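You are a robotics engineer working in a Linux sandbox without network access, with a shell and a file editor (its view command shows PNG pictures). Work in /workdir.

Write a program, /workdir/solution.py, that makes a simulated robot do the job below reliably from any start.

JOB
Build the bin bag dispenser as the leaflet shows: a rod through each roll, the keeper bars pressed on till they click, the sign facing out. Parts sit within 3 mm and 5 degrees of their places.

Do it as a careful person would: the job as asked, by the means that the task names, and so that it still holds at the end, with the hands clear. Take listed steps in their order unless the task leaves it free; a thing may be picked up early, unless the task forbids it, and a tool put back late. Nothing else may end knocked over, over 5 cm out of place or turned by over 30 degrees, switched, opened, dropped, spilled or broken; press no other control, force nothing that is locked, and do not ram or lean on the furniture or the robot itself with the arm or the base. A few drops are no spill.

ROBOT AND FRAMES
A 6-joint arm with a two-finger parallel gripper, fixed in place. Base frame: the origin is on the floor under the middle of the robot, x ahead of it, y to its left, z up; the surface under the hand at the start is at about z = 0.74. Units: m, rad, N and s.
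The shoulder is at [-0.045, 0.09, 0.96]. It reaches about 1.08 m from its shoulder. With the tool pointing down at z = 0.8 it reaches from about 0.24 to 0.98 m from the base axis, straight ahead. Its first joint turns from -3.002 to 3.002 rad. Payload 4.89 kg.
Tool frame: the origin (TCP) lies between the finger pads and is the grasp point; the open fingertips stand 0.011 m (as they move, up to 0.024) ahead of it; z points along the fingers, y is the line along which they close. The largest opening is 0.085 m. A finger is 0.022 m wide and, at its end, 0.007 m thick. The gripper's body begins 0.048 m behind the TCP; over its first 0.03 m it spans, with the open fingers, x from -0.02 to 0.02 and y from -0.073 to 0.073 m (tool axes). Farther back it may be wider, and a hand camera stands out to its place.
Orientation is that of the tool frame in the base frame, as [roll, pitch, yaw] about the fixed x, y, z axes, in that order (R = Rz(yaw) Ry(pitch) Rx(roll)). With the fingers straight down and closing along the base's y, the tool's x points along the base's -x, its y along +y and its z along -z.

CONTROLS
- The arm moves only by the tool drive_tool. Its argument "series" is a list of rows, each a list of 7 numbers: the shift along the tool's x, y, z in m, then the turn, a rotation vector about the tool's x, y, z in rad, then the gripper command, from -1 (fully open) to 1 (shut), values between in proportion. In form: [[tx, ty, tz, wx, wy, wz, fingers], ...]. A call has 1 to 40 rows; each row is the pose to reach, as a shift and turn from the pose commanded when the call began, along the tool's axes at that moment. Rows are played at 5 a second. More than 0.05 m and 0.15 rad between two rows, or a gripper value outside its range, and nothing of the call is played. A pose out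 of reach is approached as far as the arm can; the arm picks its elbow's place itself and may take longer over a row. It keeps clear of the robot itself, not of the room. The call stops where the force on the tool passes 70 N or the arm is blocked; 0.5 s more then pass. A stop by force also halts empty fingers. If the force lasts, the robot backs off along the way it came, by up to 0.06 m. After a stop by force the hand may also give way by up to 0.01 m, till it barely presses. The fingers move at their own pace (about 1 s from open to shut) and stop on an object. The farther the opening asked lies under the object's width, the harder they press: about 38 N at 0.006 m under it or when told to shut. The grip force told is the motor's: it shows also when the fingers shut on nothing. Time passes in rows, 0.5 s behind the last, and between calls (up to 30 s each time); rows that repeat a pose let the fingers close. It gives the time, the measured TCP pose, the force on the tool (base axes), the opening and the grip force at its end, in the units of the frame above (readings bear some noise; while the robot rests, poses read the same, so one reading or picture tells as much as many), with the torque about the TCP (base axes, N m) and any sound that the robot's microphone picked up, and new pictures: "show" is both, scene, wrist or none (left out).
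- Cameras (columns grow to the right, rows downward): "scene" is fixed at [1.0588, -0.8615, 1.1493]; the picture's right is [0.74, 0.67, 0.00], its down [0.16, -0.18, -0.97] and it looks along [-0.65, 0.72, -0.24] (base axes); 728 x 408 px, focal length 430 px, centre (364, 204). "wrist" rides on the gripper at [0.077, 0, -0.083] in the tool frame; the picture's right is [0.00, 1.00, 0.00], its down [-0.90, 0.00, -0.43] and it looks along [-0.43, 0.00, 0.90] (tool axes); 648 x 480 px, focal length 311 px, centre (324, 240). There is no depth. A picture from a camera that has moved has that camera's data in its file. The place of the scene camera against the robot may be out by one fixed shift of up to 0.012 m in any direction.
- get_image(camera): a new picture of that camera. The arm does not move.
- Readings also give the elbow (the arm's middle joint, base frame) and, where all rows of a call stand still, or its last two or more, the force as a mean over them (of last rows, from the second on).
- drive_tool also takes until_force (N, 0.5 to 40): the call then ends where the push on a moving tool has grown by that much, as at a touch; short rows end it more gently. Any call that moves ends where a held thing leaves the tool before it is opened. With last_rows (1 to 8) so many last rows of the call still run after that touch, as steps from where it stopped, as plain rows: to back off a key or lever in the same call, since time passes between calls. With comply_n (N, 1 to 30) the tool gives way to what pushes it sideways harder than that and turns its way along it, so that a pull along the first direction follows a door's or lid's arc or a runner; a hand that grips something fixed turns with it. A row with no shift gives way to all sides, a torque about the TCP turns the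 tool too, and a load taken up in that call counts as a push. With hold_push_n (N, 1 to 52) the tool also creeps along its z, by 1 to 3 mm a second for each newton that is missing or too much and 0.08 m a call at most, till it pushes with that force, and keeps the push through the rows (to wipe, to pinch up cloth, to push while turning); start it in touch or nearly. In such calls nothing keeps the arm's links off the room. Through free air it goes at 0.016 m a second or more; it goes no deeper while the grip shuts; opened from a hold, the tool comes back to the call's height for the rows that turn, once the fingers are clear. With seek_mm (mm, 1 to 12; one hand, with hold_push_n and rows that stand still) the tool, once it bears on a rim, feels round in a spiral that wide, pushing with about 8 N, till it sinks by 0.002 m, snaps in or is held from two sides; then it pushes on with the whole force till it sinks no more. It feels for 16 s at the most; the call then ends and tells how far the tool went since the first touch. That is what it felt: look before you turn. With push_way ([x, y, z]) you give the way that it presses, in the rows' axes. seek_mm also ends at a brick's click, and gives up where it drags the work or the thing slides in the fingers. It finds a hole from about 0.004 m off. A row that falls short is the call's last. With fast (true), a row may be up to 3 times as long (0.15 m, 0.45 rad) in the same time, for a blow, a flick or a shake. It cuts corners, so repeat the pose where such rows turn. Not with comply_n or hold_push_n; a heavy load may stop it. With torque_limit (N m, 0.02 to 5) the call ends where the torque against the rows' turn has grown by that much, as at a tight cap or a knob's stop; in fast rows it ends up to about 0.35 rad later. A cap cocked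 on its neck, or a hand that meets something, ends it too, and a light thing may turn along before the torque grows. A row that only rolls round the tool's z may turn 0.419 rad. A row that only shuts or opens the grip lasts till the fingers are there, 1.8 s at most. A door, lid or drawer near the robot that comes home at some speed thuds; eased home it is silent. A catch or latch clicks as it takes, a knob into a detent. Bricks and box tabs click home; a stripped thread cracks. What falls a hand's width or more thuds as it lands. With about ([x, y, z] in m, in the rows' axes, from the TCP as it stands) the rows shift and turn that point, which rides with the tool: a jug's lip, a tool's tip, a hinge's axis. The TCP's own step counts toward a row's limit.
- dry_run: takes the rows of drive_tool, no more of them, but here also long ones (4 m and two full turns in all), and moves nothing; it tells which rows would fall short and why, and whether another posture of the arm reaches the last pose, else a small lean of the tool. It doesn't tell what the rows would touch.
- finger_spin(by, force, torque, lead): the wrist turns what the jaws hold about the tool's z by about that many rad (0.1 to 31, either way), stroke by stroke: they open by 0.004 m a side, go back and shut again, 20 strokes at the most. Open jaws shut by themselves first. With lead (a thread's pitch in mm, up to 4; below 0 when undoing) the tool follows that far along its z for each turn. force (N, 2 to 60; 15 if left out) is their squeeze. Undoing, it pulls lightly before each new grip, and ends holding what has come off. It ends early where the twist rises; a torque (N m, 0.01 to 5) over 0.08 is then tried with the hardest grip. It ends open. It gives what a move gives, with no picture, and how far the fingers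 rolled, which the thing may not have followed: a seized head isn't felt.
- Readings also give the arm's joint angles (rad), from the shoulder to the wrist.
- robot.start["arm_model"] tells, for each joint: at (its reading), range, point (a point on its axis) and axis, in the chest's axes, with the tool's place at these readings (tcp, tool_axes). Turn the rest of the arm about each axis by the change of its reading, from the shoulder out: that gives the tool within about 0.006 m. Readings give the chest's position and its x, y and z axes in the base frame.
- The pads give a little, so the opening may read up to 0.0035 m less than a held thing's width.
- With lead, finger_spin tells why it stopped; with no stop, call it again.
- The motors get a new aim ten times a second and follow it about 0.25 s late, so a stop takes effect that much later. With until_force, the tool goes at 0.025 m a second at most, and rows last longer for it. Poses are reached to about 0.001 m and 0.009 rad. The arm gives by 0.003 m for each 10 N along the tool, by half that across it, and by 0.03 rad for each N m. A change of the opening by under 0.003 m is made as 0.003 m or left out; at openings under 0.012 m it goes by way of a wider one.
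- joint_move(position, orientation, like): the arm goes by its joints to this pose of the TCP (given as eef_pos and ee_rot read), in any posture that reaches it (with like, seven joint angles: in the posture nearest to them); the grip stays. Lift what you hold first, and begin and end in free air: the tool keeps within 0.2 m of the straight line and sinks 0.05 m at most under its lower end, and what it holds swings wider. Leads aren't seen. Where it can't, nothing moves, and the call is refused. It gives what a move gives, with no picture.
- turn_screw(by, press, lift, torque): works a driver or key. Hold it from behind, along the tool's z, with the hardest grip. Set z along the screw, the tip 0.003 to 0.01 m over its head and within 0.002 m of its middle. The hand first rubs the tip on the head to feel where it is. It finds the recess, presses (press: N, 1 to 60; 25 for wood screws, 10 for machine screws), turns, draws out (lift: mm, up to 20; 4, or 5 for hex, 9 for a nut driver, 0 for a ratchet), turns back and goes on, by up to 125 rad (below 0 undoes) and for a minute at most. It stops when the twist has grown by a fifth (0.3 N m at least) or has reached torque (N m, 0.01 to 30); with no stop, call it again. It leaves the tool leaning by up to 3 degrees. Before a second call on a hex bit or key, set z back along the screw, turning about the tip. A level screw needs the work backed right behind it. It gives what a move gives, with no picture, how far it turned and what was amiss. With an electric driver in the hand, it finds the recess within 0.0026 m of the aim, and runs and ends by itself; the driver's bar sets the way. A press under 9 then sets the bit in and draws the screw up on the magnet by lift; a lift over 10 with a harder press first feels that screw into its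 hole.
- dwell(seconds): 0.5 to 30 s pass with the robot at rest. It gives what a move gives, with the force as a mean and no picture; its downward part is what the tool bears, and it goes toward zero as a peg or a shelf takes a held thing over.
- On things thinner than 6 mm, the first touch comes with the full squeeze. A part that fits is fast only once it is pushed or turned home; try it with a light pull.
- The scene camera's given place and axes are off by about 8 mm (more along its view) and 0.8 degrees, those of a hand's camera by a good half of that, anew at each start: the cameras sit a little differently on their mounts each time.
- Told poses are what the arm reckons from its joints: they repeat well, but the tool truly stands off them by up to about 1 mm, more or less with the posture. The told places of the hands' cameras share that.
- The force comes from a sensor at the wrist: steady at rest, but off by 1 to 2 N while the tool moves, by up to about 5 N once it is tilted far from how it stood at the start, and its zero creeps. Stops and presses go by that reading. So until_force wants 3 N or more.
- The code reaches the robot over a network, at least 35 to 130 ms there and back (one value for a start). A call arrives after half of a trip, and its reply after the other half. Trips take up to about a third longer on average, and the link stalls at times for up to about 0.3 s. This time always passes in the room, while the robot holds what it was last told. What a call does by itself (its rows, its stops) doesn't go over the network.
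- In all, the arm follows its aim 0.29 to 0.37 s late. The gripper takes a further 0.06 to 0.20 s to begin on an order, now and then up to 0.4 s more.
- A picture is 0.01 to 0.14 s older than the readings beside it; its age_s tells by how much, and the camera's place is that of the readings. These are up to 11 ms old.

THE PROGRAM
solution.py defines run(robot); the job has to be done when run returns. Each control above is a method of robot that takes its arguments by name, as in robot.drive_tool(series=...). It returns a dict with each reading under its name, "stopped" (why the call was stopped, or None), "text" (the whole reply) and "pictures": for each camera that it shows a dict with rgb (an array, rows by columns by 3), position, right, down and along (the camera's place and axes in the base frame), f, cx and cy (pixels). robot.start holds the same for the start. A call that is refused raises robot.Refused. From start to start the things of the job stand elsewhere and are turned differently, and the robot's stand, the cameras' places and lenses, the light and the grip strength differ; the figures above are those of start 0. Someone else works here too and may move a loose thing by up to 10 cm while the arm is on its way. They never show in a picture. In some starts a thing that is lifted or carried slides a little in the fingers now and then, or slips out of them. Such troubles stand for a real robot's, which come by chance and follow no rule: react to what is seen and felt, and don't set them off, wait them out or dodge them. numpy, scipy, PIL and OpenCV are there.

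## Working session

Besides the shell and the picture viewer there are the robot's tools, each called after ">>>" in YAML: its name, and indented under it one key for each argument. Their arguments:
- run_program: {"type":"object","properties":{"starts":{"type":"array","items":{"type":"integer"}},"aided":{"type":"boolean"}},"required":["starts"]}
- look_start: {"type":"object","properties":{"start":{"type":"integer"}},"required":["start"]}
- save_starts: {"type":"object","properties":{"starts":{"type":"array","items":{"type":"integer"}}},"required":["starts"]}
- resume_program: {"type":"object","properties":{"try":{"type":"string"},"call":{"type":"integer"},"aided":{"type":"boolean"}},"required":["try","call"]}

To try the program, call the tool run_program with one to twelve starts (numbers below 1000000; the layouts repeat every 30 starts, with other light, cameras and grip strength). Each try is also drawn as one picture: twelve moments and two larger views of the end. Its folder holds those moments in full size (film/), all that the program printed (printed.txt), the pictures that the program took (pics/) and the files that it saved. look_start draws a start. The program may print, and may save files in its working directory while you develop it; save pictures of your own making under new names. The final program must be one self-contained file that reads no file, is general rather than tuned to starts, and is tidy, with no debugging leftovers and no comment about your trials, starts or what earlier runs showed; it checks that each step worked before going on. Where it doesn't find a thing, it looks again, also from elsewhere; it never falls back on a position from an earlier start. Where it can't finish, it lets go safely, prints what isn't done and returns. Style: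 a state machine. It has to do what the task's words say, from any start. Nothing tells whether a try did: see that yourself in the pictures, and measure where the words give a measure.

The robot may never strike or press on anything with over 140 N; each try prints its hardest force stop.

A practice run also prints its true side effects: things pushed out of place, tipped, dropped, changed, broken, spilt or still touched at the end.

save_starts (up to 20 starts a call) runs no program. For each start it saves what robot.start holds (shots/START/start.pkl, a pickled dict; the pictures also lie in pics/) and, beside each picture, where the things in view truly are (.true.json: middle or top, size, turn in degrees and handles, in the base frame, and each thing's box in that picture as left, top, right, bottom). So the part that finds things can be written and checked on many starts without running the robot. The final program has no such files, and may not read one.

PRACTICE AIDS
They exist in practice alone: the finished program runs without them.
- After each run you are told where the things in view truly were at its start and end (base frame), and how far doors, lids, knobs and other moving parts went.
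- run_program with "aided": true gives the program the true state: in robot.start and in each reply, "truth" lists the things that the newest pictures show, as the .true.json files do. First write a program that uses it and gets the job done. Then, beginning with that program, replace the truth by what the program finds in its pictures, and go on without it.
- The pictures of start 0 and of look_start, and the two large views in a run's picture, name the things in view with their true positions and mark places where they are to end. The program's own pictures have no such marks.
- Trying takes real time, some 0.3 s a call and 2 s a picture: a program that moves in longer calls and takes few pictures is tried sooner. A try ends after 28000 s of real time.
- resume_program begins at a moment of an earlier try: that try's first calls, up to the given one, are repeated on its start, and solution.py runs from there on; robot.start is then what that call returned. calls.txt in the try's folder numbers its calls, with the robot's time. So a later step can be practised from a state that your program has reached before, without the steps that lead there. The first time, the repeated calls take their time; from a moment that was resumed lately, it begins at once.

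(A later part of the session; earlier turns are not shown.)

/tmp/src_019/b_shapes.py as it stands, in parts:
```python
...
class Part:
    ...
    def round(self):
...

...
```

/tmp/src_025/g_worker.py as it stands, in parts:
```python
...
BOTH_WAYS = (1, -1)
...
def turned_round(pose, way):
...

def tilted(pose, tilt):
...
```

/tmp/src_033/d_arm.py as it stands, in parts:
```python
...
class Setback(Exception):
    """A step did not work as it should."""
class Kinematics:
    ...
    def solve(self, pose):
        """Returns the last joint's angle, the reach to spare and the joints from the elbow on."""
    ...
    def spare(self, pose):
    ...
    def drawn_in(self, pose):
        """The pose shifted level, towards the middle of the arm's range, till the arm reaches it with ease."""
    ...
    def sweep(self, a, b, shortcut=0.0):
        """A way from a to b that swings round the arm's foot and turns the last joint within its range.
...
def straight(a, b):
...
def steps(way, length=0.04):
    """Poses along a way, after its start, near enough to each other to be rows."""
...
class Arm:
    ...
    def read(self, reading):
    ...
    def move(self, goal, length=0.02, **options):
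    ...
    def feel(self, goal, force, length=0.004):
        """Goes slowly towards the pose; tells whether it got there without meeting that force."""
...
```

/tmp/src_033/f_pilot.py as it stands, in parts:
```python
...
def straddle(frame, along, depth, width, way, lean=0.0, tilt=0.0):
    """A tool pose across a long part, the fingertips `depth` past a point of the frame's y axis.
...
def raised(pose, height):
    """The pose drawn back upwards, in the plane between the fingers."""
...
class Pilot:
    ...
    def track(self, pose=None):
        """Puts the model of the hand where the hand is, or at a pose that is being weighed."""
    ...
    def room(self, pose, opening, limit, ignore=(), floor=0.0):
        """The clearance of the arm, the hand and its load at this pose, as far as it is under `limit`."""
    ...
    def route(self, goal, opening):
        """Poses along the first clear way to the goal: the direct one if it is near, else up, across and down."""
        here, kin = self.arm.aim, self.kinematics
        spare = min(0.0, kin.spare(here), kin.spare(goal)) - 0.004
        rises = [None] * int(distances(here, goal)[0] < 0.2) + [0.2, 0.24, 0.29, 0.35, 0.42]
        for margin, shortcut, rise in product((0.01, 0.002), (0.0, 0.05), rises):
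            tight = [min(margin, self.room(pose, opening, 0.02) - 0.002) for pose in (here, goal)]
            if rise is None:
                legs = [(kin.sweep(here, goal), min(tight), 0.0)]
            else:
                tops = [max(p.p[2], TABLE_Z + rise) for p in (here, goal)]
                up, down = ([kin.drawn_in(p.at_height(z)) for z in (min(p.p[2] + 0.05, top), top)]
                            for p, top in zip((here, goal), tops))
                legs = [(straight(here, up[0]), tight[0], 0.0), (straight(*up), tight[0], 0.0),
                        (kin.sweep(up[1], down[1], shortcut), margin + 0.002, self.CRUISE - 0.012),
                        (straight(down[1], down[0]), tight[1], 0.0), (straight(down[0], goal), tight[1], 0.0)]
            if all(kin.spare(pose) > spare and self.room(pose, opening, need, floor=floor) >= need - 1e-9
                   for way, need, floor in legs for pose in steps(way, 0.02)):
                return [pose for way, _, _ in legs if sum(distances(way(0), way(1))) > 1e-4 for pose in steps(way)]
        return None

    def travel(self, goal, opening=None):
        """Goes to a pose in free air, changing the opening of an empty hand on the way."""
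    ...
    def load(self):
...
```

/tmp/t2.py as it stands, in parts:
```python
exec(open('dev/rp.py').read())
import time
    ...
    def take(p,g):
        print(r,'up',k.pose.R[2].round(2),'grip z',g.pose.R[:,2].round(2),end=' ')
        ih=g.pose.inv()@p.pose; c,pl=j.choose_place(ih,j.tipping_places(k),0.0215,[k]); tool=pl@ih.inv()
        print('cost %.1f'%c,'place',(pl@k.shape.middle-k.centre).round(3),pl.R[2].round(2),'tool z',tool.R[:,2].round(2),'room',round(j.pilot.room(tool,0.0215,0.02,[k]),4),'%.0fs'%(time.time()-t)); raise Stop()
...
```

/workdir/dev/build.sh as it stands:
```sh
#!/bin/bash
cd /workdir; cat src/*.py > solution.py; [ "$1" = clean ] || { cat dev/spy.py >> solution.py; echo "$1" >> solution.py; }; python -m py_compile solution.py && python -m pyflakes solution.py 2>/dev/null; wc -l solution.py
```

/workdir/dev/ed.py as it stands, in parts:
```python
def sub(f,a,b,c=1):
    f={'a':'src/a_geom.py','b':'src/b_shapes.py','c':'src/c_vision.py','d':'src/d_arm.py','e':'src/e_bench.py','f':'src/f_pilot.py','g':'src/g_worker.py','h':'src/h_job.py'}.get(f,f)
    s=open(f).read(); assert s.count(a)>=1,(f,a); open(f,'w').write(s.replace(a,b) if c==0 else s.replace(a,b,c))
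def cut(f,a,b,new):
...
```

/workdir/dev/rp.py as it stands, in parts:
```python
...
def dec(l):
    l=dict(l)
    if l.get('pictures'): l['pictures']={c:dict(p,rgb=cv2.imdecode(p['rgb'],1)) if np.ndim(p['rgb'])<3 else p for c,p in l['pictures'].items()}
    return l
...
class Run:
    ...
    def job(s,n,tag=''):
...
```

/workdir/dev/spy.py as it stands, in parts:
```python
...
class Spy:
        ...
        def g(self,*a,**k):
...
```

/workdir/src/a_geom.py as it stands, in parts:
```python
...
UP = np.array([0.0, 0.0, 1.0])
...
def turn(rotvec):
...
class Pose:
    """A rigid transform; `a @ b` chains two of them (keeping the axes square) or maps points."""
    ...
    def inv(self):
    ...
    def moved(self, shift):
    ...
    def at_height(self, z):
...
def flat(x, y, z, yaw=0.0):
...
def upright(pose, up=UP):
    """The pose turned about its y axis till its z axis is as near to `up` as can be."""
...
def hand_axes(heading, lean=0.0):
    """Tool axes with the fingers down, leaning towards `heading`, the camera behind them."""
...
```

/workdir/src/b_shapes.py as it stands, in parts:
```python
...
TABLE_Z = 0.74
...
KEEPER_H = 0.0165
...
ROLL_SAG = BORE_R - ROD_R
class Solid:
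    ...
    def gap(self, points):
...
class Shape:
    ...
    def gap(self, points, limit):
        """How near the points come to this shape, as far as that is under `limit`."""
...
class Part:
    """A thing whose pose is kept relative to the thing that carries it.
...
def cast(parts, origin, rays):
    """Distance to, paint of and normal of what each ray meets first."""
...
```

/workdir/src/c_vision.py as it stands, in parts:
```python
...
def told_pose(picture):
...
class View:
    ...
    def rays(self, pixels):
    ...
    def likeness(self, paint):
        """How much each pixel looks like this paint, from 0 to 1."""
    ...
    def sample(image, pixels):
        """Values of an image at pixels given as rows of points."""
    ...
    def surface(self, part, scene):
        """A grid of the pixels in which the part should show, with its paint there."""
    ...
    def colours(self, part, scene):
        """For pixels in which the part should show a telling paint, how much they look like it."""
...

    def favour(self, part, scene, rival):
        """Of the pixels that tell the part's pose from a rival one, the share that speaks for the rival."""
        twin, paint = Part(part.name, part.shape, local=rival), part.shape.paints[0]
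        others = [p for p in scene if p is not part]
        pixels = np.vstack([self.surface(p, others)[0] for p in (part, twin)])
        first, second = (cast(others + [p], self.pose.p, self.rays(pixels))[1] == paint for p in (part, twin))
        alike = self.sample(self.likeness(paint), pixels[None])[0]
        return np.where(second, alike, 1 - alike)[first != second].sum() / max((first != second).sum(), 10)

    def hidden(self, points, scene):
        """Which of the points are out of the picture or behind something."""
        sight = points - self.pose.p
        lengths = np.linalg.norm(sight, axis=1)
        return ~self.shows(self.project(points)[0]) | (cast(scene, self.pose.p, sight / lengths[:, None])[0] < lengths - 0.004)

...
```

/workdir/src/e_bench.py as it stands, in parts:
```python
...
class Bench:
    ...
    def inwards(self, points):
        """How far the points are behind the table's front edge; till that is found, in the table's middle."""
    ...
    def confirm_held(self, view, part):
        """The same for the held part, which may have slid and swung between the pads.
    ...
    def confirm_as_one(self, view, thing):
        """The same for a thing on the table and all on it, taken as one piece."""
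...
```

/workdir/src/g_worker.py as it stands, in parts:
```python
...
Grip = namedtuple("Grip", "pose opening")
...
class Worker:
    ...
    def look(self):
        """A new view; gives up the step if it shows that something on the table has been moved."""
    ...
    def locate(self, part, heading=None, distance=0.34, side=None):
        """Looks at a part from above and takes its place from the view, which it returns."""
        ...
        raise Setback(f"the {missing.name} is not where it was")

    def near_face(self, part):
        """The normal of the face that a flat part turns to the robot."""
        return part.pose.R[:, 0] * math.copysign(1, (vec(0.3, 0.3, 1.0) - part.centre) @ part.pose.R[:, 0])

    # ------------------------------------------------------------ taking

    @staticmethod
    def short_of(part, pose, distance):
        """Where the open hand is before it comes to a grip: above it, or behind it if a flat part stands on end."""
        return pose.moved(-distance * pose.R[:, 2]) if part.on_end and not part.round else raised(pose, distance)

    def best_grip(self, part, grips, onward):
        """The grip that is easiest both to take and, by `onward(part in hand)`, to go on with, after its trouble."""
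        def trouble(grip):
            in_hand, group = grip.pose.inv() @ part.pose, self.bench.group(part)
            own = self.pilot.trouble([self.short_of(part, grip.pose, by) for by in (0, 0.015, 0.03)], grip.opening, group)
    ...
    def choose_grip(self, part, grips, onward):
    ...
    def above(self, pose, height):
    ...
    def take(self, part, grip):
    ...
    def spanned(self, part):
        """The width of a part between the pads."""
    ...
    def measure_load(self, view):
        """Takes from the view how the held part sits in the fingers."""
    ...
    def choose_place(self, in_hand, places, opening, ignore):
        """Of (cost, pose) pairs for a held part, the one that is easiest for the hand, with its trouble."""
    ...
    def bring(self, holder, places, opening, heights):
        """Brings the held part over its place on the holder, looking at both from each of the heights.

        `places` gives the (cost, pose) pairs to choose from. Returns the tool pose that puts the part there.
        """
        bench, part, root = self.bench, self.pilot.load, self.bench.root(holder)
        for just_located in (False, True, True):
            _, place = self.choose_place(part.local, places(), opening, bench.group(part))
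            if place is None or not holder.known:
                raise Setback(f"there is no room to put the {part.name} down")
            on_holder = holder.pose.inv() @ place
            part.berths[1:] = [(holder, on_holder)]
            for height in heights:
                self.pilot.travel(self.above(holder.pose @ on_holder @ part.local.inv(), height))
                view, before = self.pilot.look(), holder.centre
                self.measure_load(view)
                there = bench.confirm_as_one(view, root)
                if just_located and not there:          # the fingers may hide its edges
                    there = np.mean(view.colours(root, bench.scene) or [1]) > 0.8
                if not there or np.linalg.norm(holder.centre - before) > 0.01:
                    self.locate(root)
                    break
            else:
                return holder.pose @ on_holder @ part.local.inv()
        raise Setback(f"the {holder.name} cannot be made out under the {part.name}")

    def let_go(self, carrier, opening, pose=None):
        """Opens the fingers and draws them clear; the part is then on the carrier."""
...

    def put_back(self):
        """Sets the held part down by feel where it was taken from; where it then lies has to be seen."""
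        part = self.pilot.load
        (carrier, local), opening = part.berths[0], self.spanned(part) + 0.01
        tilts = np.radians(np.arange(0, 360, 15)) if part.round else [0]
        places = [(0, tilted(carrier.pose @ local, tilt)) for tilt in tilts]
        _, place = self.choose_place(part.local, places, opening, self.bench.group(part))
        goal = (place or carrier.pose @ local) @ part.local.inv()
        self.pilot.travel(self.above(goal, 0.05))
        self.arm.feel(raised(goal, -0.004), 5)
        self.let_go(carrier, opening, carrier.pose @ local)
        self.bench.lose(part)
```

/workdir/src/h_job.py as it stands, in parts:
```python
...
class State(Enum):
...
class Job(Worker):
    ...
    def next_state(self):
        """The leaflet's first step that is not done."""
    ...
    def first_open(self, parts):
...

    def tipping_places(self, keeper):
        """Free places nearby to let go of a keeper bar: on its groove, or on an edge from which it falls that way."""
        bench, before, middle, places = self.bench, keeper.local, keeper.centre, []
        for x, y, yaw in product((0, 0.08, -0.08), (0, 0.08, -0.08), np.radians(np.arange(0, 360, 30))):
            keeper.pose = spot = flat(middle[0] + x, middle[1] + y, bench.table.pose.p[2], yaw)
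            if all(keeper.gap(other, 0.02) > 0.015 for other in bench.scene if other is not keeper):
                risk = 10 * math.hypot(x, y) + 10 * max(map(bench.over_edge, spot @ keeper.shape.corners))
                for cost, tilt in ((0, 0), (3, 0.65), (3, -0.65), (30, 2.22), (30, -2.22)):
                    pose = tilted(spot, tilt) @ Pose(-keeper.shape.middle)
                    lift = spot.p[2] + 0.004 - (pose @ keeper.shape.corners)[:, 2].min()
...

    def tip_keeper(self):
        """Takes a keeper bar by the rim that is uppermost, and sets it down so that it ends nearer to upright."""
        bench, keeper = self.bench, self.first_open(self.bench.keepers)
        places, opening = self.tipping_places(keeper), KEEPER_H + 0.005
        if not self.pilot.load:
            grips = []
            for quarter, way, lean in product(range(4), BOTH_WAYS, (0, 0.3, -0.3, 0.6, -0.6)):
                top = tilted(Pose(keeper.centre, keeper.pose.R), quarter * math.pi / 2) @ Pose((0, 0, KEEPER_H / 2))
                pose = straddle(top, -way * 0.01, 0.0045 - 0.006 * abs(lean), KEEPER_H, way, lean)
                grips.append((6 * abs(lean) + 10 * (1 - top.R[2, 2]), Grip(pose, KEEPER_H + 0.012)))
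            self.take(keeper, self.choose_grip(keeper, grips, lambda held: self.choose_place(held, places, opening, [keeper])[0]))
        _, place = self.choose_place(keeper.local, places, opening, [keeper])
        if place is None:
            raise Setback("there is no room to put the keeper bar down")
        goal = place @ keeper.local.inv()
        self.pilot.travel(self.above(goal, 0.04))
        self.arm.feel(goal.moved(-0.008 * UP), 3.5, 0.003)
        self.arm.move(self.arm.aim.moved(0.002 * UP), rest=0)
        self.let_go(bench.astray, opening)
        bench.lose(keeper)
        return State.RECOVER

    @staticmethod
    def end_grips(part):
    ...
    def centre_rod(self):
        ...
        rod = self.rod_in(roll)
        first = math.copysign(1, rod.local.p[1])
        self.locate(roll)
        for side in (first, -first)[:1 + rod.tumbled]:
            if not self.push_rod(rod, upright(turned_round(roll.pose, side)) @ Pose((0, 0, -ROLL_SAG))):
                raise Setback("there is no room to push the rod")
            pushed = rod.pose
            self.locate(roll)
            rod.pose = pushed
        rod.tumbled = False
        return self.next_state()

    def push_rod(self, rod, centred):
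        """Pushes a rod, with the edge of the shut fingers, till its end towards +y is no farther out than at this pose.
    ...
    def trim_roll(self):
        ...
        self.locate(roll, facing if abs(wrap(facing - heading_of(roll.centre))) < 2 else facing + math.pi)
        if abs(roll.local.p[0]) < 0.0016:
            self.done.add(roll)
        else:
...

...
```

View /workdir/v/a.png

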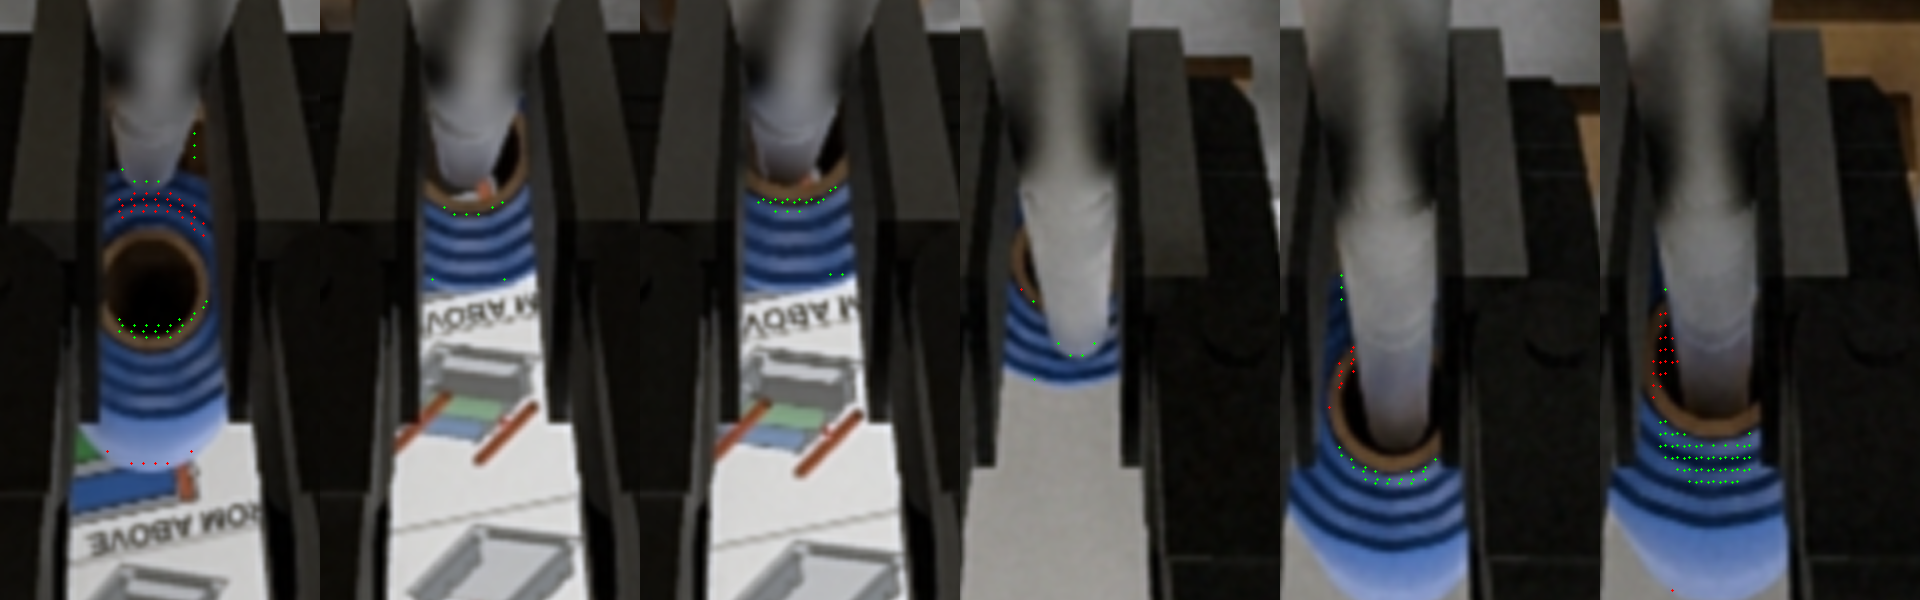

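```bash
cd /workdir && cat > /tmp/e.py <<'EOF'
exec(open('dev/ed.py').read())
cut('c','    def favour(self, part, scene, rival):','    def hidden(','''    def favour(self, part, scene, rival):
        """Of the pixels that clearly tell the part's pose from a rival one, the share that speaks for the rival."""
        twin, paint = Part(part.name, part.shape, local=rival), part.shape.paints[0]
        others = [p for p in scene if p is not part]
        pixels = np.vstack([self.surface(p, others)[0] for p in (part, twin)])
        first, second = (np.mean([cast(others + [p], self.pose.p, self.rays(pixels + (0, blur)))[1] == paint
                                  for blur in (-1.5, 1.5)], axis=0) for p in (part, twin))
        alike, telling = self.sample(self.likeness(paint), pixels[None])[0], np.abs(first - second) == 1
        return np.where(second, alike, 1 - alike)[telling].sum() / max(telling.sum(), 12)

''')
sub('g','''            for height in heights:
                self.pilot.travel(self.above(holder.pose @ on_holder @ part.local.inv(), height))
                view, before = self.pilot.look(), holder.centre
                self.measure_load(view)
                there = bench.confirm_as_one(view, root)
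                if just_located and not there:          # the fingers may hide its edges
                    there = np.mean(view.colours(root, bench.scene) or [1]) > 0.8
''','''            for height in heights:
                self.pilot.travel(self.above(holder.pose @ on_holder @ part.local.inv(), height))
                view, before = self.pilot.look(), holder.centre
                self.measure_load(view)
                there = bench.confirm_as_one(view, root)
                if not there and (just_located or height < heights[0]):          # the hand may hide its edges
                    there = np.mean([c for p in bench.group(root) for c in view.colours(p, bench.scene)] or [1]) > 0.8
''')
cut('g','    def put_back(self):','\Z','') if False else None
s=open('src/g_worker.py').read(); s=s[:s.index('    def put_back(self):')]
s+='''    def free_places(self, part, middle, tilts):
        """The (cost, pose) pairs of a part lying free on the table near a point, for (cost, tilt) pairs about its length."""
        bench, before, places = self.bench, part.local, []
        group = bench.group(part)
        others = [p for p in bench.scene if p not in group]
        for x, y, yaw in product((0, 0.08, -0.08, 0.16, -0.16), (0, 0.08, -0.08, 0.16, -0.16), np.radians(np.arange(0, 360, 30))):
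            spot = flat(middle[0] + x, middle[1] + y, bench.table.pose.p[2] + 0.004, yaw)
            poses = [tilted(spot, tilt) @ Pose(-part.shape.middle) for _, tilt in tilts]
            poses = [pose.moved(UP * (spot.p[2] - (pose @ part.shape.corners)[:, 2].min())) for pose in poses]
            part.pose = poses[0]
            corners = part.pose @ part.shape.corners
            if bench.inwards(corners).min() > 0.01 and all(p.gap(other, 0.02) > 0.015 for p, other in product(group, others)):
                risk = 10 * math.hypot(x, y) + 10 * max(map(bench.over_edge, corners))
                places += [(risk + cost, pose) for (cost, _), pose in zip(tilts, poses)]
        part.local = before
        return places

    def set_down(self, places, opening):
        """Lowers the held part at one of the places till it touches, and lets go; where it then lies has to be seen."""
        part = self.pilot.load
        _, place = self.choose_place(part.local, places, opening, self.bench.group(part))
        if place is None:
            raise Setback(f"there is no room to put the {part.name} down")
        goal = place @ part.local.inv()
        self.pilot.travel(self.above(goal, 0.05))
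        self.arm.feel(goal.moved(-0.008 * UP), 4, 0.003)
        self.arm.move(self.arm.aim.moved(0.0015 * UP), rest=0)
        self.let_go(self.bench.astray, opening)
        part.lost = True

    def put_back(self):
        """Sets the held part down where it was taken from or, failing that, on the table."""
        part = self.pilot.load
        carrier, local = part.berths[0]
        berth, tilts = carrier.pose @ local, [(0, tilt) for tilt in np.radians(np.arange(0, 360, 15 if part.round else 360))]
        places = [(way < 0, tilted(turned_round(berth, way), tilt)) for way, (_, tilt) in product(BOTH_WAYS, tilts)]
        places += [(20 + cost, pose) for cost, pose in self.free_places(part, berth.p, tilts)]
        self.set_down(places, self.spanned(part) + 0.01)
'''
open('src/g_worker.py','w').write(s)
cut('h','    def tipping_places(self, keeper):','    @staticmethod\n    def end_grips','''    def tip_keeper(self):
        """Takes a keeper bar by the rim that is uppermost, and sets it down on its groove or on an edge.

        From that edge it falls onto its groove or, if it lay upside down, onto its side.
        """
        keeper, opening = self.first_open(self.bench.keepers), KEEPER_H + 0.005
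        places = self.free_places(keeper, keeper.centre, ((0, 0), (3, 0.65), (3, -0.65), (30, 2.22), (30, -2.22)))

        def onward(in_hand):
            return self.choose_place(in_hand, places, opening, [keeper])[0]

        if not self.pilot.load:
            grips = []
            for quarter, way, lean in product(range(4), BOTH_WAYS, (0, 0.3, -0.3, 0.6, -0.6)):
                top = tilted(Pose(keeper.centre, keeper.pose.R), quarter * math.pi / 2) @ Pose((0, 0, KEEPER_H / 2))
                pose = straddle(top, -way * 0.01, 0.0045 - 0.006 * abs(lean), KEEPER_H, way, lean)
                grips.append((6 * abs(lean) + 10 * (1 - top.R[2, 2]), Grip(pose, KEEPER_H + 0.012)))
            self.take(keeper, self.choose_grip(keeper, grips, onward))
        self.set_down(places, opening)
        keeper.berths = []
        return State.RECOVER

''')
sub('h','''        first = math.copysign(1, rod.local.p[1])
        self.locate(roll)
        for side in (first, -first)[:1 + rod.tumbled]:
            if not self.push_rod(rod, upright(turned_round(roll.pose, side)) @ Pose((0, 0, -ROLL_SAG))):
                raise Setback("there is no room to push the rod")
            pushed = rod.pose
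            self.locate(roll)
            rod.pose = pushed
        rod.tumbled = False
        return self.next_state()
''','''        first, pushed = math.copysign(1, rod.local.p[1]), None
        self.locate(roll)
        for side in (first, -first)[:1 + rod.tumbled]:
            if self.push_rod(rod, upright(turned_round(roll.pose, side)) @ Pose((0, 0, -ROLL_SAG))):
                pushed = rod.pose
                self.locate(roll)
                rod.pose = pushed
            elif side * rod.local.p[1] > 0.012:
                raise Setback("there is no room to push the rod")
        rod.tumbled = False
        return self.next_state() if pushed else State.HANG
''')
sub('h','abs(roll.local.p[0]) < 0.0016','abs(roll.local.p[0]) < 0.0014')
EOF
python /tmp/e.py && dev/build.sh && sed -i "s/j.tipping_places(k)/j.free_places(k,k.centre,((0, 0), (3, 0.65), (3, -0.65), (30, 2.22), (30, -2.22)))/" /tmp/t2.py && python /tmp/t2.py; cat > /tmp/t.py <<'EOF'
exec(open('dev/rp.py').read())
for r,cs in (('34_128',((110,113,.021),(124,127,.021),(124,129,.056))),('34_137',((104,107,.021),(143,146,.021),(143,148,.056))),('34_136',((105,108,.021),(105,110,.056)))):
  R=Run(r)
  for m,n,d in cs:
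    j=R.job(m,'load'); rod=j.pilot.load; roll=j.first_open(j.bench.rolls)
    j.arm.pose=told_pose(R.rec[n][2]['pictures']['wrist'])@j.pilot.camera.mount.inv(); j.pilot.track(); v=R.view(n,j)
    way=roll.pose.R[:,1]*np.sign(roll.pose.R[:,1]@rod.pose.R[:,1]); j.bench.confirm_held(v,rod)
    print(r,n,round(v.favour(roll,j.bench.scene,roll.pose.moved(d*way)),2))
R=Run('34_128'); j=R.job(132); t=time.time()
j.pilot.travel=lambda g,*a: print('goal',g.p,g.R[:,2],j.pilot.route(g,0.012) is not None,time.time()-t) or 1/0
try: j.put_back()
except ZeroDivisionError: pass
EOF
python /tmp/t.py
```

```text
2760 solution.py
33_11 there is no room to take the keeper bar 0s
33_15 there is no room to take the keeper bar 0s
33_18 up [-0.  0. -1.] grip z [-0.  0. -1.] cost 33.4 place [ 0.08  -0.08   0.007] [ 0.8  0.  -0.6] tool z [ 0.8 -0.  -0.6] room 0.0026 2s
33_18 up [-0.22 -0.08 -0.97] grip z [ 0.18 -0.15 -0.97] cost 34.5 place [ 0.16 -0.16 -0.01] [-0.8  0.  -0.6] tool z [ 0.69  0.4  -0.6 ] room 0.0026 1s
32_5 there is no room to take the keeper bar 0s
34_128 113 1.0
34_128 127 0.0
34_128 129 0.07
34_137 107 0.0
34_137 146 0.32
34_137 148 0.05
34_136 108 0.13
34_136 110 0.15
goal [0.25255169 0.43039693 0.82710905] [ 0.46127803  0.54634122 -0.69909502] False 1.731818675994873/tmp/e.py:28: SyntaxWarning: invalid escape sequence '\Z'
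  cut('g','    def put_back(self):','\Z','') if False else None
```

```bash
cd /workdir && sed -i '/        keeper.berths = \[\]/d' src/h_job.py && cat > /tmp/t.py <<'EOF'
exec(open('dev/rp.py').read())
R=Run('34_128'); j=R.job(132); t=time.time(); G=[]
j.pilot.travel=lambda g,*a: G.append(g) or 1/0
try: j.put_back()
except ZeroDivisionError: pass
goal=G[0]; P=j.pilot; kin=P.kinematics; here=j.arm.aim
print(kin.solve(here)[:2],kin.solve(goal)[:2],P.room(goal,0.012,0.05))
for rise in (0.2,0.29,0.42):
    tops = [max(p.p[2], TABLE_Z + rise) for p in (here, goal)]
    up, down = ([kin.drawn_in(p.at_height(z)) for z in (min(p.p[2] + 0.05, top), top)] for p, top in zip((here, goal), tops))
    for w,fl in ((straight(here, up[0]),0),(straight(*up),0),(kin.sweep(up[1], down[1], 0),0.173),(straight(down[1], down[0]),0),(straight(down[0], goal),0)):
        ps=steps(w,0.02); print(rise,len(ps),round(min(kin.spare(p) for p in ps),3),round(min(P.room(p,0.012,0.02,floor=fl) for p in ps),3))
rod=P.load; print([(p.name,round(rod.gap(p,0.05),3)) for p in j.bench.scene if p is not rod and rod.gap(p,.05)<.05])
P.track(goal); print([(p.name,round(rod.gap(p,0.05),3)) for p in j.bench.scene if p is not rod and rod.gap(p,.05)<.05])
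EOF
python /tmp/t.py
```

```text
(-1.8741495382274411, np.float64(0.06196965368098342)) (-0.002956267933788288, np.float64(0.041259506317579464)) 0.02976592888079196
0.2 3 0.07 0.02
0.2 2 0.084 0.02
0.2 33 0.037 -0.038
0.2 4 0.039 0.02
0.2 3 0.038 0.02
0.29 3 0.07 0.02
0.29 7 0.084 0.02
0.29 33 -0.022 0.02
0.29 8 0.028 0.02
0.29 3 0.038 0.02
0.42 3 0.07 0.02
0.42 13 0.084 0.02
0.42 40 -0.015 0.02
0.42 15 0.018 0.02
0.42 3 0.038 0.02
[]
[('rod rest', np.float64(0.042)), ('rod', np.float64(0.033)), ('rod', np.float64(0.032))]
```

```bash
cd /workdir && sed -i 's/product((0.01, 0.002), (0.0, 0.05), rises)/product((0.01, 0.002), (0.0, 0.05, -0.08, -0.16), rises)/' src/f_pilot.py && cat > /tmp/t.py <<'EOF'
exec(open('dev/rp.py').read())
cv2.setNumThreads(1)
def trial(a):
    r,n,tag,seed=a; R=Run(r); j=R.job(n,tag); P=j.pilot; rng=np.random.default_rng(seed); out=[]
    op=j.arm.opening
    def sample():
        while True:
            p=j.bench.front@(rng.uniform(-0.05,0.5),rng.uniform(-0.45,0.45),rng.uniform(0.08,0.3))
            q=Pose(p,hand_axes(rng.uniform(-np.pi,np.pi),rng.uniform(-0.9,0.9))@turn((rng.uniform(-.6,.6),0,0)))
            q=P.kinematics.drawn_in(q)
            if P.kinematics.spare(q)>0.003 and P.room(q,op,0.02)>0.01 and P.room(raised(q,0.03),op,0.02)>0.01: return q
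    for k in range(25):
        a,b=sample(),sample(); j.arm.aim=j.arm.pose=a; t=time.time(); ok=P.route(b,op) is not None
        out.append((ok,time.time()-t))
        if not ok: print(r,a.p.round(2),a.R[:,2].round(2),b.p.round(2),b.R[:,2].round(2))
    return r,n,P.load and P.load.name,np.mean(out,0).round(2),np.max(out,0).round(1)
import multiprocessing as mp
with mp.Pool(2) as p:
    for x in p.map(trial,[('34_128',132,'',0),('34_136',105,'load',1),('34_138',319,'load',2),('34_135',30,'',3)]): print(x)
EOF
OMP_NUM_THREADS=1 timeout 550 python /tmp/t.py
```

```text
('34_128', 132, 'rod', array([1.  , 0.22]), array([1. , 0.8]))
('34_136', 105, 'rod', array([1.  , 0.19]), array([1. , 0.4]))
('34_138', 319, 'black roll', array([1.  , 0.21]), array([1. , 0.4]))
('34_135', 30, None, array([1.  , 0.08]), array([1. , 0.2]))
```

```bash
cd /workdir && dev/build.sh && rm -rf /tmp/src_035 && cp -r src /tmp/src_035
```

```text
2759 solution.py
```

>>> run_program:
  starts: [128,134,129,131,133,125,123,147]
  aided: true

```text
start 128: the program ran to its end; ended at 946 s after 445 calls; force stops 0; side effects: none; picture: runs/035_start128/film.png
truly, at the start (base frame, m): dispenser base middle [0.424, 0.315, 0.752], turned -41.0 degrees; side plate middle [0.562, 0.21, 0.779], turned -39.0 degrees; side plate middle [0.597, 0.182, 0.779], turned -39.0 degrees; rod middle [0.245, 0.483, 0.76], turned -40.0 degrees; black bag roll middle [0.205, 0.55, 0.822], turned -18.0 degrees; rod middle [0.276, 0.457, 0.76], turned -40.0 degrees; green bag roll middle [0.273, 0.641, 0.822], turned 113.0 degrees; rod middle [0.306, 0.432, 0.76], turned -40.0 degrees; blue bag roll middle [0.124, 0.608, 0.822], turned 82.0 degrees; colour sign middle [0.632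, 0.153, 0.764], turned -129.0 degrees; keeper bar middle [0.754, 0.181, 0.748], turned 142.0 degrees; keeper bar middle [0.699, 0.014, 0.748], turned -28.0 degrees; plate rack middle [0.597, 0.182, 0.75], turned -39.0 degrees
truly, at the end (base frame, m): dispenser base middle [0.425, 0.315, 0.752], turned -41.0 degrees; side plate middle [0.503, 0.26, 0.781], turned -41.0 degrees; side plate middle [0.36, 0.385, 0.781], turned -41.0 degrees; rod middle [0.431, 0.324, 0.796], turned 49.0 degrees; black bag roll middle [0.384, 0.269, 0.792], turned 49.0 degrees; rod middle [0.478, 0.378, 0.796], turned 49.0 degrees; green bag roll middle [0.432, 0.323, 0.792], turned -131.0 degrees; rod middle [0.384, 0.268, 0.796], turned 49.0 degrees; blue bag roll middle [0.478, 0.378, 0.792], turned 49.0 degrees; colour sign middle [0.35, 0.229, 0.766], turned -41.0 degrees; keeper bar middle [0.503, 0.26, 0.815], turned 139.0 degrees; keeper bar middle [0.36, 0.385, 0.815], turned 139.0 degrees; plate rack middle [0.597, 0.182, 0.75], turned -39.0 degrees; dispenser leaflet middle [0.663, 0.488, 0.873], turned -37.0 degrees; rod rest middle [0.277, 0.457, 0.751], turned 50.0 degrees
The dispenser is built.

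start 134: the program ran to its end; ended at 991 s after 428 calls; force stops 0; side effects: none; picture: runs/035_start134/film.png
truly, at the start (base frame, m): dispenser base middle [0.485, 0.381, 0.752], turned -135.0 degrees; side plate middle [0.631, 0.293, 0.779], turned -48.0 degrees; side plate middle [0.661, 0.259, 0.779], turned -48.0 degrees; rod middle [0.308, 0.559, 0.76], turned -43.0 degrees; black bag roll middle [0.341, 0.729, 0.822], turned 174.0 degrees; rod middle [0.337, 0.531, 0.76], turned -43.0 degrees; green bag roll middle [0.204, 0.705, 0.822], turned 134.0 degrees; rod middle [0.366, 0.504, 0.76], turned -43.0 degrees; blue bag roll middle [0.164, 0.582, 0.822], turned -92.0 degrees; colour sign middle [0.691, 0.226, 0.764], turned -138.0 degrees; keeper bar middle [0.846, 0.136, 0.748], turned -36.0 degrees; keeper bar middle [0.716, 0.156, 0.748], turned 144.0 degrees; plate rack middle [0.661, 0.259, 0.75], turned -48.0 degrees
truly, at the end (base frame, m): dispenser base middle [0.485, 0.381, 0.752], turned -135.0 degrees; side plate middle [0.425, 0.307, 0.781], turned -135.0 degrees; side plate middle [0.559, 0.441, 0.781], turned -135.0 degrees; rod middle [0.492, 0.374, 0.796], turned -45.0 degrees; black bag roll middle [0.442, 0.424, 0.792], turned -45.0 degrees; rod middle [0.544, 0.325, 0.796], turned 135.0 degrees; green bag roll middle [0.493, 0.374, 0.792], turned 135.0 degrees; rod middle [0.44, 0.424, 0.796], turned -45.0 degrees; blue bag roll middle [0.543, 0.322, 0.792], turned -45.0 degrees; colour sign middle [0.405, 0.461, 0.766], turned -135.0 degrees; keeper bar middle [0.425, 0.307, 0.815], turned 45.0 degrees; keeper bar middle [0.559, 0.441, 0.815], turned 45.0 degrees; rod rest middle [0.338,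 0.53, 0.751], turned 47.0 degrees; plate rack middle [0.661, 0.259, 0.75], turned -48.0 degrees; dispenser leaflet middle [0.691, 0.558, 0.873], turned -46.0 degrees
The dispenser is built.

start 129: the program ran to its end; ended at 944 s after 419 calls; force stops 0; side effects: none; picture: runs/035_start129/film.png
truly, at the start (base frame, m): dispenser base middle [0.527, 0.509, 0.752], turned -39.0 degrees; side plate middle [0.617, 0.339, 0.779], turned -56.0 degrees; side plate middle [0.642, 0.302, 0.779], turned -56.0 degrees; rod middle [0.301, 0.682, 0.76], turned -38.0 degrees; black bag roll middle [0.133, 0.669, 0.822], turned 104.0 degrees; rod middle [0.332, 0.657, 0.76], turned -38.0 degrees; green bag roll middle [0.414, 0.875, 0.822], turned 92.0 degrees; rod middle [0.364, 0.632, 0.76], turned -38.0 degrees; blue bag roll middle [0.26, 0.814, 0.822], turned 4.0 degrees; colour sign middle [0.667, 0.265, 0.764], turned -146.0 degrees; keeper bar middle [0.711, 0.206, 0.748], turned -45.0 degrees; keeper bar middle [0.878, 0.24, 0.748], turned 113.0 degrees; rod rest middle [0.333, 0.656, 0.751], turned 52.0 degrees
truly, at the end (base frame, m): dispenser base middle [0.527, 0.509, 0.752], turned -39.0 degrees; side plate middle [0.608, 0.458, 0.781], turned -39.0 degrees; side plate middle [0.46, 0.577, 0.781], turned -39.0 degrees; rod middle [0.489, 0.462, 0.796], turned -129.0 degrees; black bag roll middle [0.488, 0.461, 0.792], turned -129.0 degrees; rod middle [0.579, 0.574, 0.796], turned -129.0 degrees; green bag roll middle [0.534, 0.517, 0.792], turned -128.0 degrees; rod middle [0.533, 0.518, 0.796], turned -129.0 degrees; blue bag roll middle [0.579, 0.575, 0.792], turned -129.0 degrees; colour sign middle [0.456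, 0.421, 0.766], turned -39.0 degrees; keeper bar middle [0.46, 0.577, 0.815], turned 141.0 degrees; keeper bar middle [0.608, 0.458, 0.815], turned -39.0 degrees; dispenser leaflet middle [0.712, 0.684, 0.873], turned -45.0 degrees; plate rack middle [0.642, 0.302, 0.75], turned -56.0 degrees
The dispenser is built.

start 131: the program ran to its end; ended at 1031 s after 437 calls; force stops 0; side effects: none; picture: runs/035_start131/film.png
truly, at the start (base frame, m): dispenser base middle [0.481, 0.453, 0.752], turned -45.0 degrees; side plate middle [0.598, 0.322, 0.779], turned -45.0 degrees; side plate middle [0.629, 0.29, 0.779], turned -45.0 degrees; rod middle [0.293, 0.627, 0.76], turned -45.0 degrees; black bag roll middle [0.165, 0.595, 0.822], turned 29.0 degrees; rod middle [0.321, 0.598, 0.76], turned -45.0 degrees; green bag roll middle [0.228, 0.785, 0.822], turned 38.0 degrees; rod middle [0.349, 0.57, 0.76], turned -45.0 degrees; blue bag roll middle [0.347, 0.829, 0.822], turned -40.0 degrees; colour sign middle [0.661, 0.258, 0.764], turned -135.0 degrees; keeper bar middle [0.745, 0.098, 0.748], turned 149.0 degrees; keeper bar middle [0.699, 0.199, 0.748], turned 147.0 degrees; plate rack middle [0.629, 0.29, 0.75], turned -45.0 degrees
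truly, at the end (base frame, m): dispenser base middle [0.481, 0.453, 0.752], turned -45.0 degrees; side plate middle [0.555, 0.392, 0.781], turned -45.0 degrees; side plate middle [0.42, 0.526, 0.781], turned -45.0 degrees; rod middle [0.437, 0.409, 0.796], turned -135.0 degrees; black bag roll middle [0.438, 0.41, 0.792], turned -135.0 degrees; rod middle [0.539, 0.511, 0.796], turned -135.0 degrees; green bag roll middle [0.488, 0.46, 0.792], turned 45.0 degrees; rod middle [0.488, 0.459, 0.796], turned 45.0 degrees; blue bag roll middle [0.538, 0.51, 0.792], turned 45.0 degrees; colour sign middle [0.4, 0.372, 0.766], turned -45.0 degrees; keeper bar middle [0.555, 0.392, 0.815], turned 135.0 degrees; keeper bar middle [0.42, 0.526, 0.815], turned 135.0 degrees; plate rack middle [0.628, 0.291, 0.75], turned -45.0 degrees; dispenser leaflet middle [0.676, 0.648, 0.873], turned -45.0 degrees; rod rest middle [0.322, 0.597, 0.751], turned 45.0 degrees
Setback while trying to lay a roll in the rack: the part has slipped out of the fingers.
The dispenser is built.

start 133: the program ran to its end; ended at 1539 s after 516 calls; force stops 0; side effects: bd cheek0 on the floor; picture: runs/035_start133/film.png
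truly, at the start (base frame, m): dispenser base middle [0.465, 0.446, 0.752], turned 47.0 degrees; side plate middle [0.613, 0.32, 0.779], turned -42.0 degrees; side plate middle [0.647, 0.29, 0.779], turned -42.0 degrees; rod middle [0.331, 0.668, 0.76], turned -51.0 degrees; black bag roll middle [0.262, 0.711, 0.822], turned 47.0 degrees; rod middle [0.357, 0.637, 0.76], turned -51.0 degrees; green bag roll middle [0.205, 0.659, 0.822], turned -32.0 degrees; rod middle [0.382, 0.606, 0.76], turned -51.0 degrees; blue bag roll middle [0.334, 0.798, 0.822], turned 60.0 degrees; colour sign middle [0.68, 0.26, 0.764], turned -132.0 degrees; keeper bar middle [0.767, 0.275, 0.748], turned -45.0 degrees; keeper bar middle [0.75, 0.177, 0.748], turned -39.0 degrees; plate rack middle [0.647, 0.29, 0.75], turned -42.0 degrees
truly, at the end (base frame, m): dispenser base middle [0.465, 0.446, 0.752], turned 47.0 degrees; side plate middle [0.192, 0.335, 0.003], turned -61.0 degrees; side plate middle [0.647, 0.29, 0.779], turned -42.0 degrees; rod middle [0.331, 0.668, 0.76], turned -51.0 degrees; black bag roll middle [0.262, 0.711, 0.822], turned 47.0 degrees; rod middle [0.357, 0.637, 0.76], turned -51.0 degrees; green bag roll middle [0.205, 0.659, 0.822], turned -32.0 degrees; rod middle [0.382, 0.606, 0.76], turned -51.0 degrees; blue bag roll middle [0.334, 0.798, 0.822], turned 60.0 degrees; colour sign middle [0.681, 0.26, 0.764], turned -132.0 degrees; keeper bar middle [0.767, 0.275, 0.748], turned -45.0 degrees; keeper bar middle [0.75, 0.177, 0.748], turned -39.0 degrees
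Setback while trying to stand a side plate in its channel: the part has slipped out of the fingers.
Setback while trying to stand a fallen part on its end: no longer in its place: rod rest.
Setback while trying to stand a fallen part on its end: no longer in its place: rod rest.
Setback while trying to stand a fallen part on its end: the part has slipped out of the fingers.
Setback while trying to stand a side plate in its channel: the side plate has not been found.
Setback while trying to stand a side plate in its channel: the side plate has not been found.
Setback while trying to stand a side plate in its channel: the side plate has not been found.
Setback while trying to stand a side plate in its channel: the side plate has not been found.
Setback while trying to stand a side plate in its channel: no longer in its place: side plate.
Setback while trying to stand a side plate in its channel: the side plate has not been found.
Setback while trying to stand a side plate in its channel: no longer in its place: side plate.
Setback while trying to stand a side plate in its channel: no longer in its place: side plate.
Setback while trying to get clear and look again: the arm was held up on its way.
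Setback while trying to get clear and look again: the arm was held up on its way.
Setback while trying to get clear and look again: the arm was held up on its way.
Setback while trying to get clear and look again: the arm was held up on its way.
Setback while trying to get clear and look again: the arm was held up on its way.
Setback while trying to get clear and look again: the arm was held up on its way.
Setback while trying to get clear and look again: the arm was held up on its way.
Setback while trying to get clear and look again: the arm was held up on its way.
Setback while trying to get clear and look again: the arm was held up on its way.
Setback while trying to get clear and look again: the arm was held up on its way.
Setback while trying to get clear and look again: the arm was held up on its way.
Setback while trying to get clear and look again: the arm was held up on its way.
Setback while trying to get clear and look again: the arm was held up on its way.
The hand is not clear: the arm was held up on its way.
Not done: side plate, side plate, blue roll, green roll, black roll, keeper bar, keeper bar, sign.

start 125: the program ran to its end; ended at 948 s after 425 calls; force stops 0; side effects: none; picture: runs/035_start125/film.png
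truly, at the start (base frame, m): dispenser base middle [0.564, 0.43, 0.752], turned -43.0 degrees; side plate middle [0.668, 0.322, 0.779], turned -45.0 degrees; side plate middle [0.7, 0.29, 0.779], turned -45.0 degrees; rod middle [0.368, 0.63, 0.76], turned -33.0 degrees; black bag roll middle [0.254, 0.512, 0.822], turned -140.0 degrees; rod middle [0.402, 0.609, 0.76], turned -33.0 degrees; green bag roll middle [0.496, 0.802, 0.822], turned 87.0 degrees; rod middle [0.436, 0.587, 0.76], turned -33.0 degrees; blue bag roll middle [0.257, 0.698, 0.822], turned -73.0 degrees; colour sign middle [0.732, 0.258, 0.764], turned -135.0 degrees; keeper bar middle [0.781, 0.208, 0.748], turned -48.0 degrees; keeper bar middle [0.841, 0.124, 0.748], turned -75.0 degrees; slide clicker middle [0.124, 0.76, 0.749], turned -49.0 degrees; rod rest middle [0.403, 0.608, 0.751], turned 57.0 degrees; travel mouse middle [0.039, 0.81, 0.754], turned -40.0 degrees; notepad middle [0.219, 0.849, 0.75], turned -35.0 degrees
truly, at the end (base frame, m): dispenser base middle [0.564, 0.43, 0.752], turned -43.0 degrees; side plate middle [0.64, 0.372, 0.781], turned -43.0 degrees; side plate middle [0.502, 0.503, 0.781], turned -43.0 degrees; rod middle [0.522, 0.386, 0.796], turned 47.0 degrees; black bag roll middle [0.522, 0.386, 0.792], turned -133.0 degrees; rod middle [0.62, 0.491, 0.796], turned 47.0 degrees; green bag roll middle [0.571, 0.437, 0.792], turned 47.0 degrees; rod middle [0.571, 0.438, 0.796], turned -133.0 degrees; blue bag roll middle [0.62, 0.491, 0.792], turned 47.0 degrees; colour sign middle [0.486, 0.347, 0.766], turned -43.0 degrees; keeper bar middle [0.64, 0.372, 0.815], turned -43.0 degrees; keeper bar middle [0.502, 0.503, 0.815], turned -43.0 degrees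; plate rack middle [0.7, 0.29, 0.75], turned -45.0 degrees; dispenser leaflet middle [0.744, 0.627, 0.873], turned -50.0 degrees
The dispenser is built.

start 123: the program ran to its end; ended at 1012 s after 453 calls; force stops 0; side effects: none; picture: runs/035_start123/film.png
truly, at the start (base frame, m): dispenser base middle [0.456, 0.56, 0.752], turned -56.0 degrees; side plate middle [0.575, 0.433, 0.779], turned -44.0 degrees; side plate middle [0.608, 0.402, 0.779], turned -44.0 degrees; rod middle [0.264, 0.745, 0.76], turned -42.0 degrees; black bag roll middle [0.145, 0.755, 0.822], turned 38.0 degrees; rod middle [0.293, 0.718, 0.76], turned -42.0 degrees; green bag roll middle [0.245, 0.902, 0.822], turned -72.0 degrees; rod middle [0.323, 0.692, 0.76], turned -42.0 degrees; blue bag roll middle [0.104, 0.836, 0.822], turned 149.0 degrees; colour sign middle [0.64, 0.371, 0.764], turned -134.0 degrees; keeper bar middle [0.706, 0.328, 0.748], turned -42.0 degrees; keeper bar middle [0.721, 0.28, 0.748], turned 138.0 degrees; rod rest middle [0.294, 0.718, 0.751], turned 48.0 degrees; plate rack middle [0.608, 0.402, 0.75], turned -44.0 degrees
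truly, at the end (base frame, m): dispenser base middle [0.456, 0.56, 0.752], turned -56.0 degrees; side plate middle [0.518, 0.487, 0.781], turned -56.0 degrees; side plate middle [0.412, 0.645, 0.781], turned -56.0 degrees; rod middle [0.405, 0.526, 0.796], turned -146.0 degrees; black bag roll middle [0.406, 0.526, 0.792], turned 34.0 degrees; rod middle [0.525, 0.606, 0.796], turned 34.0 degrees; green bag roll middle [0.465, 0.565, 0.792], turned -146.0 degrees; rod middle [0.466, 0.565, 0.796], turned -146.0 degrees; blue bag roll middle [0.525, 0.606, 0.792], turned 34.0 degrees; colour sign middle [0.361, 0.497, 0.766], turned -56.0 degrees; keeper bar middle [0.518, 0.487, 0.815], turned -56.0 degrees; keeper bar middle [0.412, 0.645, 0.815], turned -56.0 degrees; plate rack middle [0.609, 0.401, 0.75], turned -44.0 degrees; dispenser leaflet middle [0.661, 0.741, 0.873], turned -46.0 degrees; rod rest middle [0.295, 0.717, 0.751], turned 48.0 degrees
Setback while trying to hang the roll in its notches: the part has slipped out of the fingers.
The dispenser is built.

start 147: the program ran to its end; ended at 926 s after 426 calls; force stops 0; side effects: none; picture: runs/035_start147/film.png
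truly, at the start (base frame, m): dispenser base middle [0.452, 0.39, 0.752], turned 133.0 degrees; side plate middle [0.571, 0.259, 0.779], turned -62.0 degrees; side plate middle [0.592, 0.219, 0.779], turned -62.0 degrees; rod middle [0.253, 0.566, 0.76], turned -39.0 degrees; black bag roll middle [0.254, 0.695, 0.822], turned -103.0 degrees; rod middle [0.284, 0.541, 0.76], turned -39.0 degrees; green bag roll middle [0.127, 0.604, 0.822], turned 93.0 degrees; rod middle [0.315, 0.515, 0.76], turned -39.0 degrees; blue bag roll middle [0.249, 0.309, 0.822], turned 96.0 degrees; colour sign middle [0.613, 0.18, 0.764], turned -152.0 degrees; keeper bar middle [0.738, 0.139, 0.748], turned -48.0 degrees; keeper bar middle [0.605, 0.063, 0.748], turned -45.0 degrees; slide clicker middle [-0.018, 0.689, 0.749], turned -49.0 degrees; rod rest middle [0.285, 0.54, 0.751], turned 51.0 degrees; notepad middle [0.078, 0.778, 0.75], turned -35.0 degrees; travel mouse middle [-0.103, 0.739, 0.754], turned -40.0 degrees
truly, at the end (base frame, m): dispenser base middle [0.452, 0.39, 0.752], turned 133.0 degrees; side plate middle [0.381, 0.454, 0.781], turned -47.0 degrees; side plate middle [0.51, 0.314, 0.781], turned 133.0 degrees; rod middle [0.445, 0.384, 0.796], turned -137.0 degrees; black bag roll middle [0.498, 0.433, 0.792], turned -137.0 degrees; rod middle [0.394, 0.334, 0.796], turned 43.0 degrees; green bag roll middle [0.445, 0.382, 0.792], turned 43.0 degrees; rod middle [0.499, 0.432, 0.796], turned 43.0 degrees; blue bag roll middle [0.392, 0.334, 0.792], turned 43.0 degrees; colour sign middle [0.537, 0.467, 0.766], turned 133.0 degrees; keeper bar middle [0.381, 0.454, 0.815], turned 133.0 degrees; keeper bar middle [0.51, 0.314, 0.815], turned -47.0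 degrees; dispenser leaflet middle [0.625, 0.569, 0.873], turned -45.0 degrees; rod rest middle [0.285, 0.54, 0.751], turned 51.0 degrees; plate rack middle [0.592, 0.22, 0.75], turned -62.0 degrees
The dispenser is built.
```

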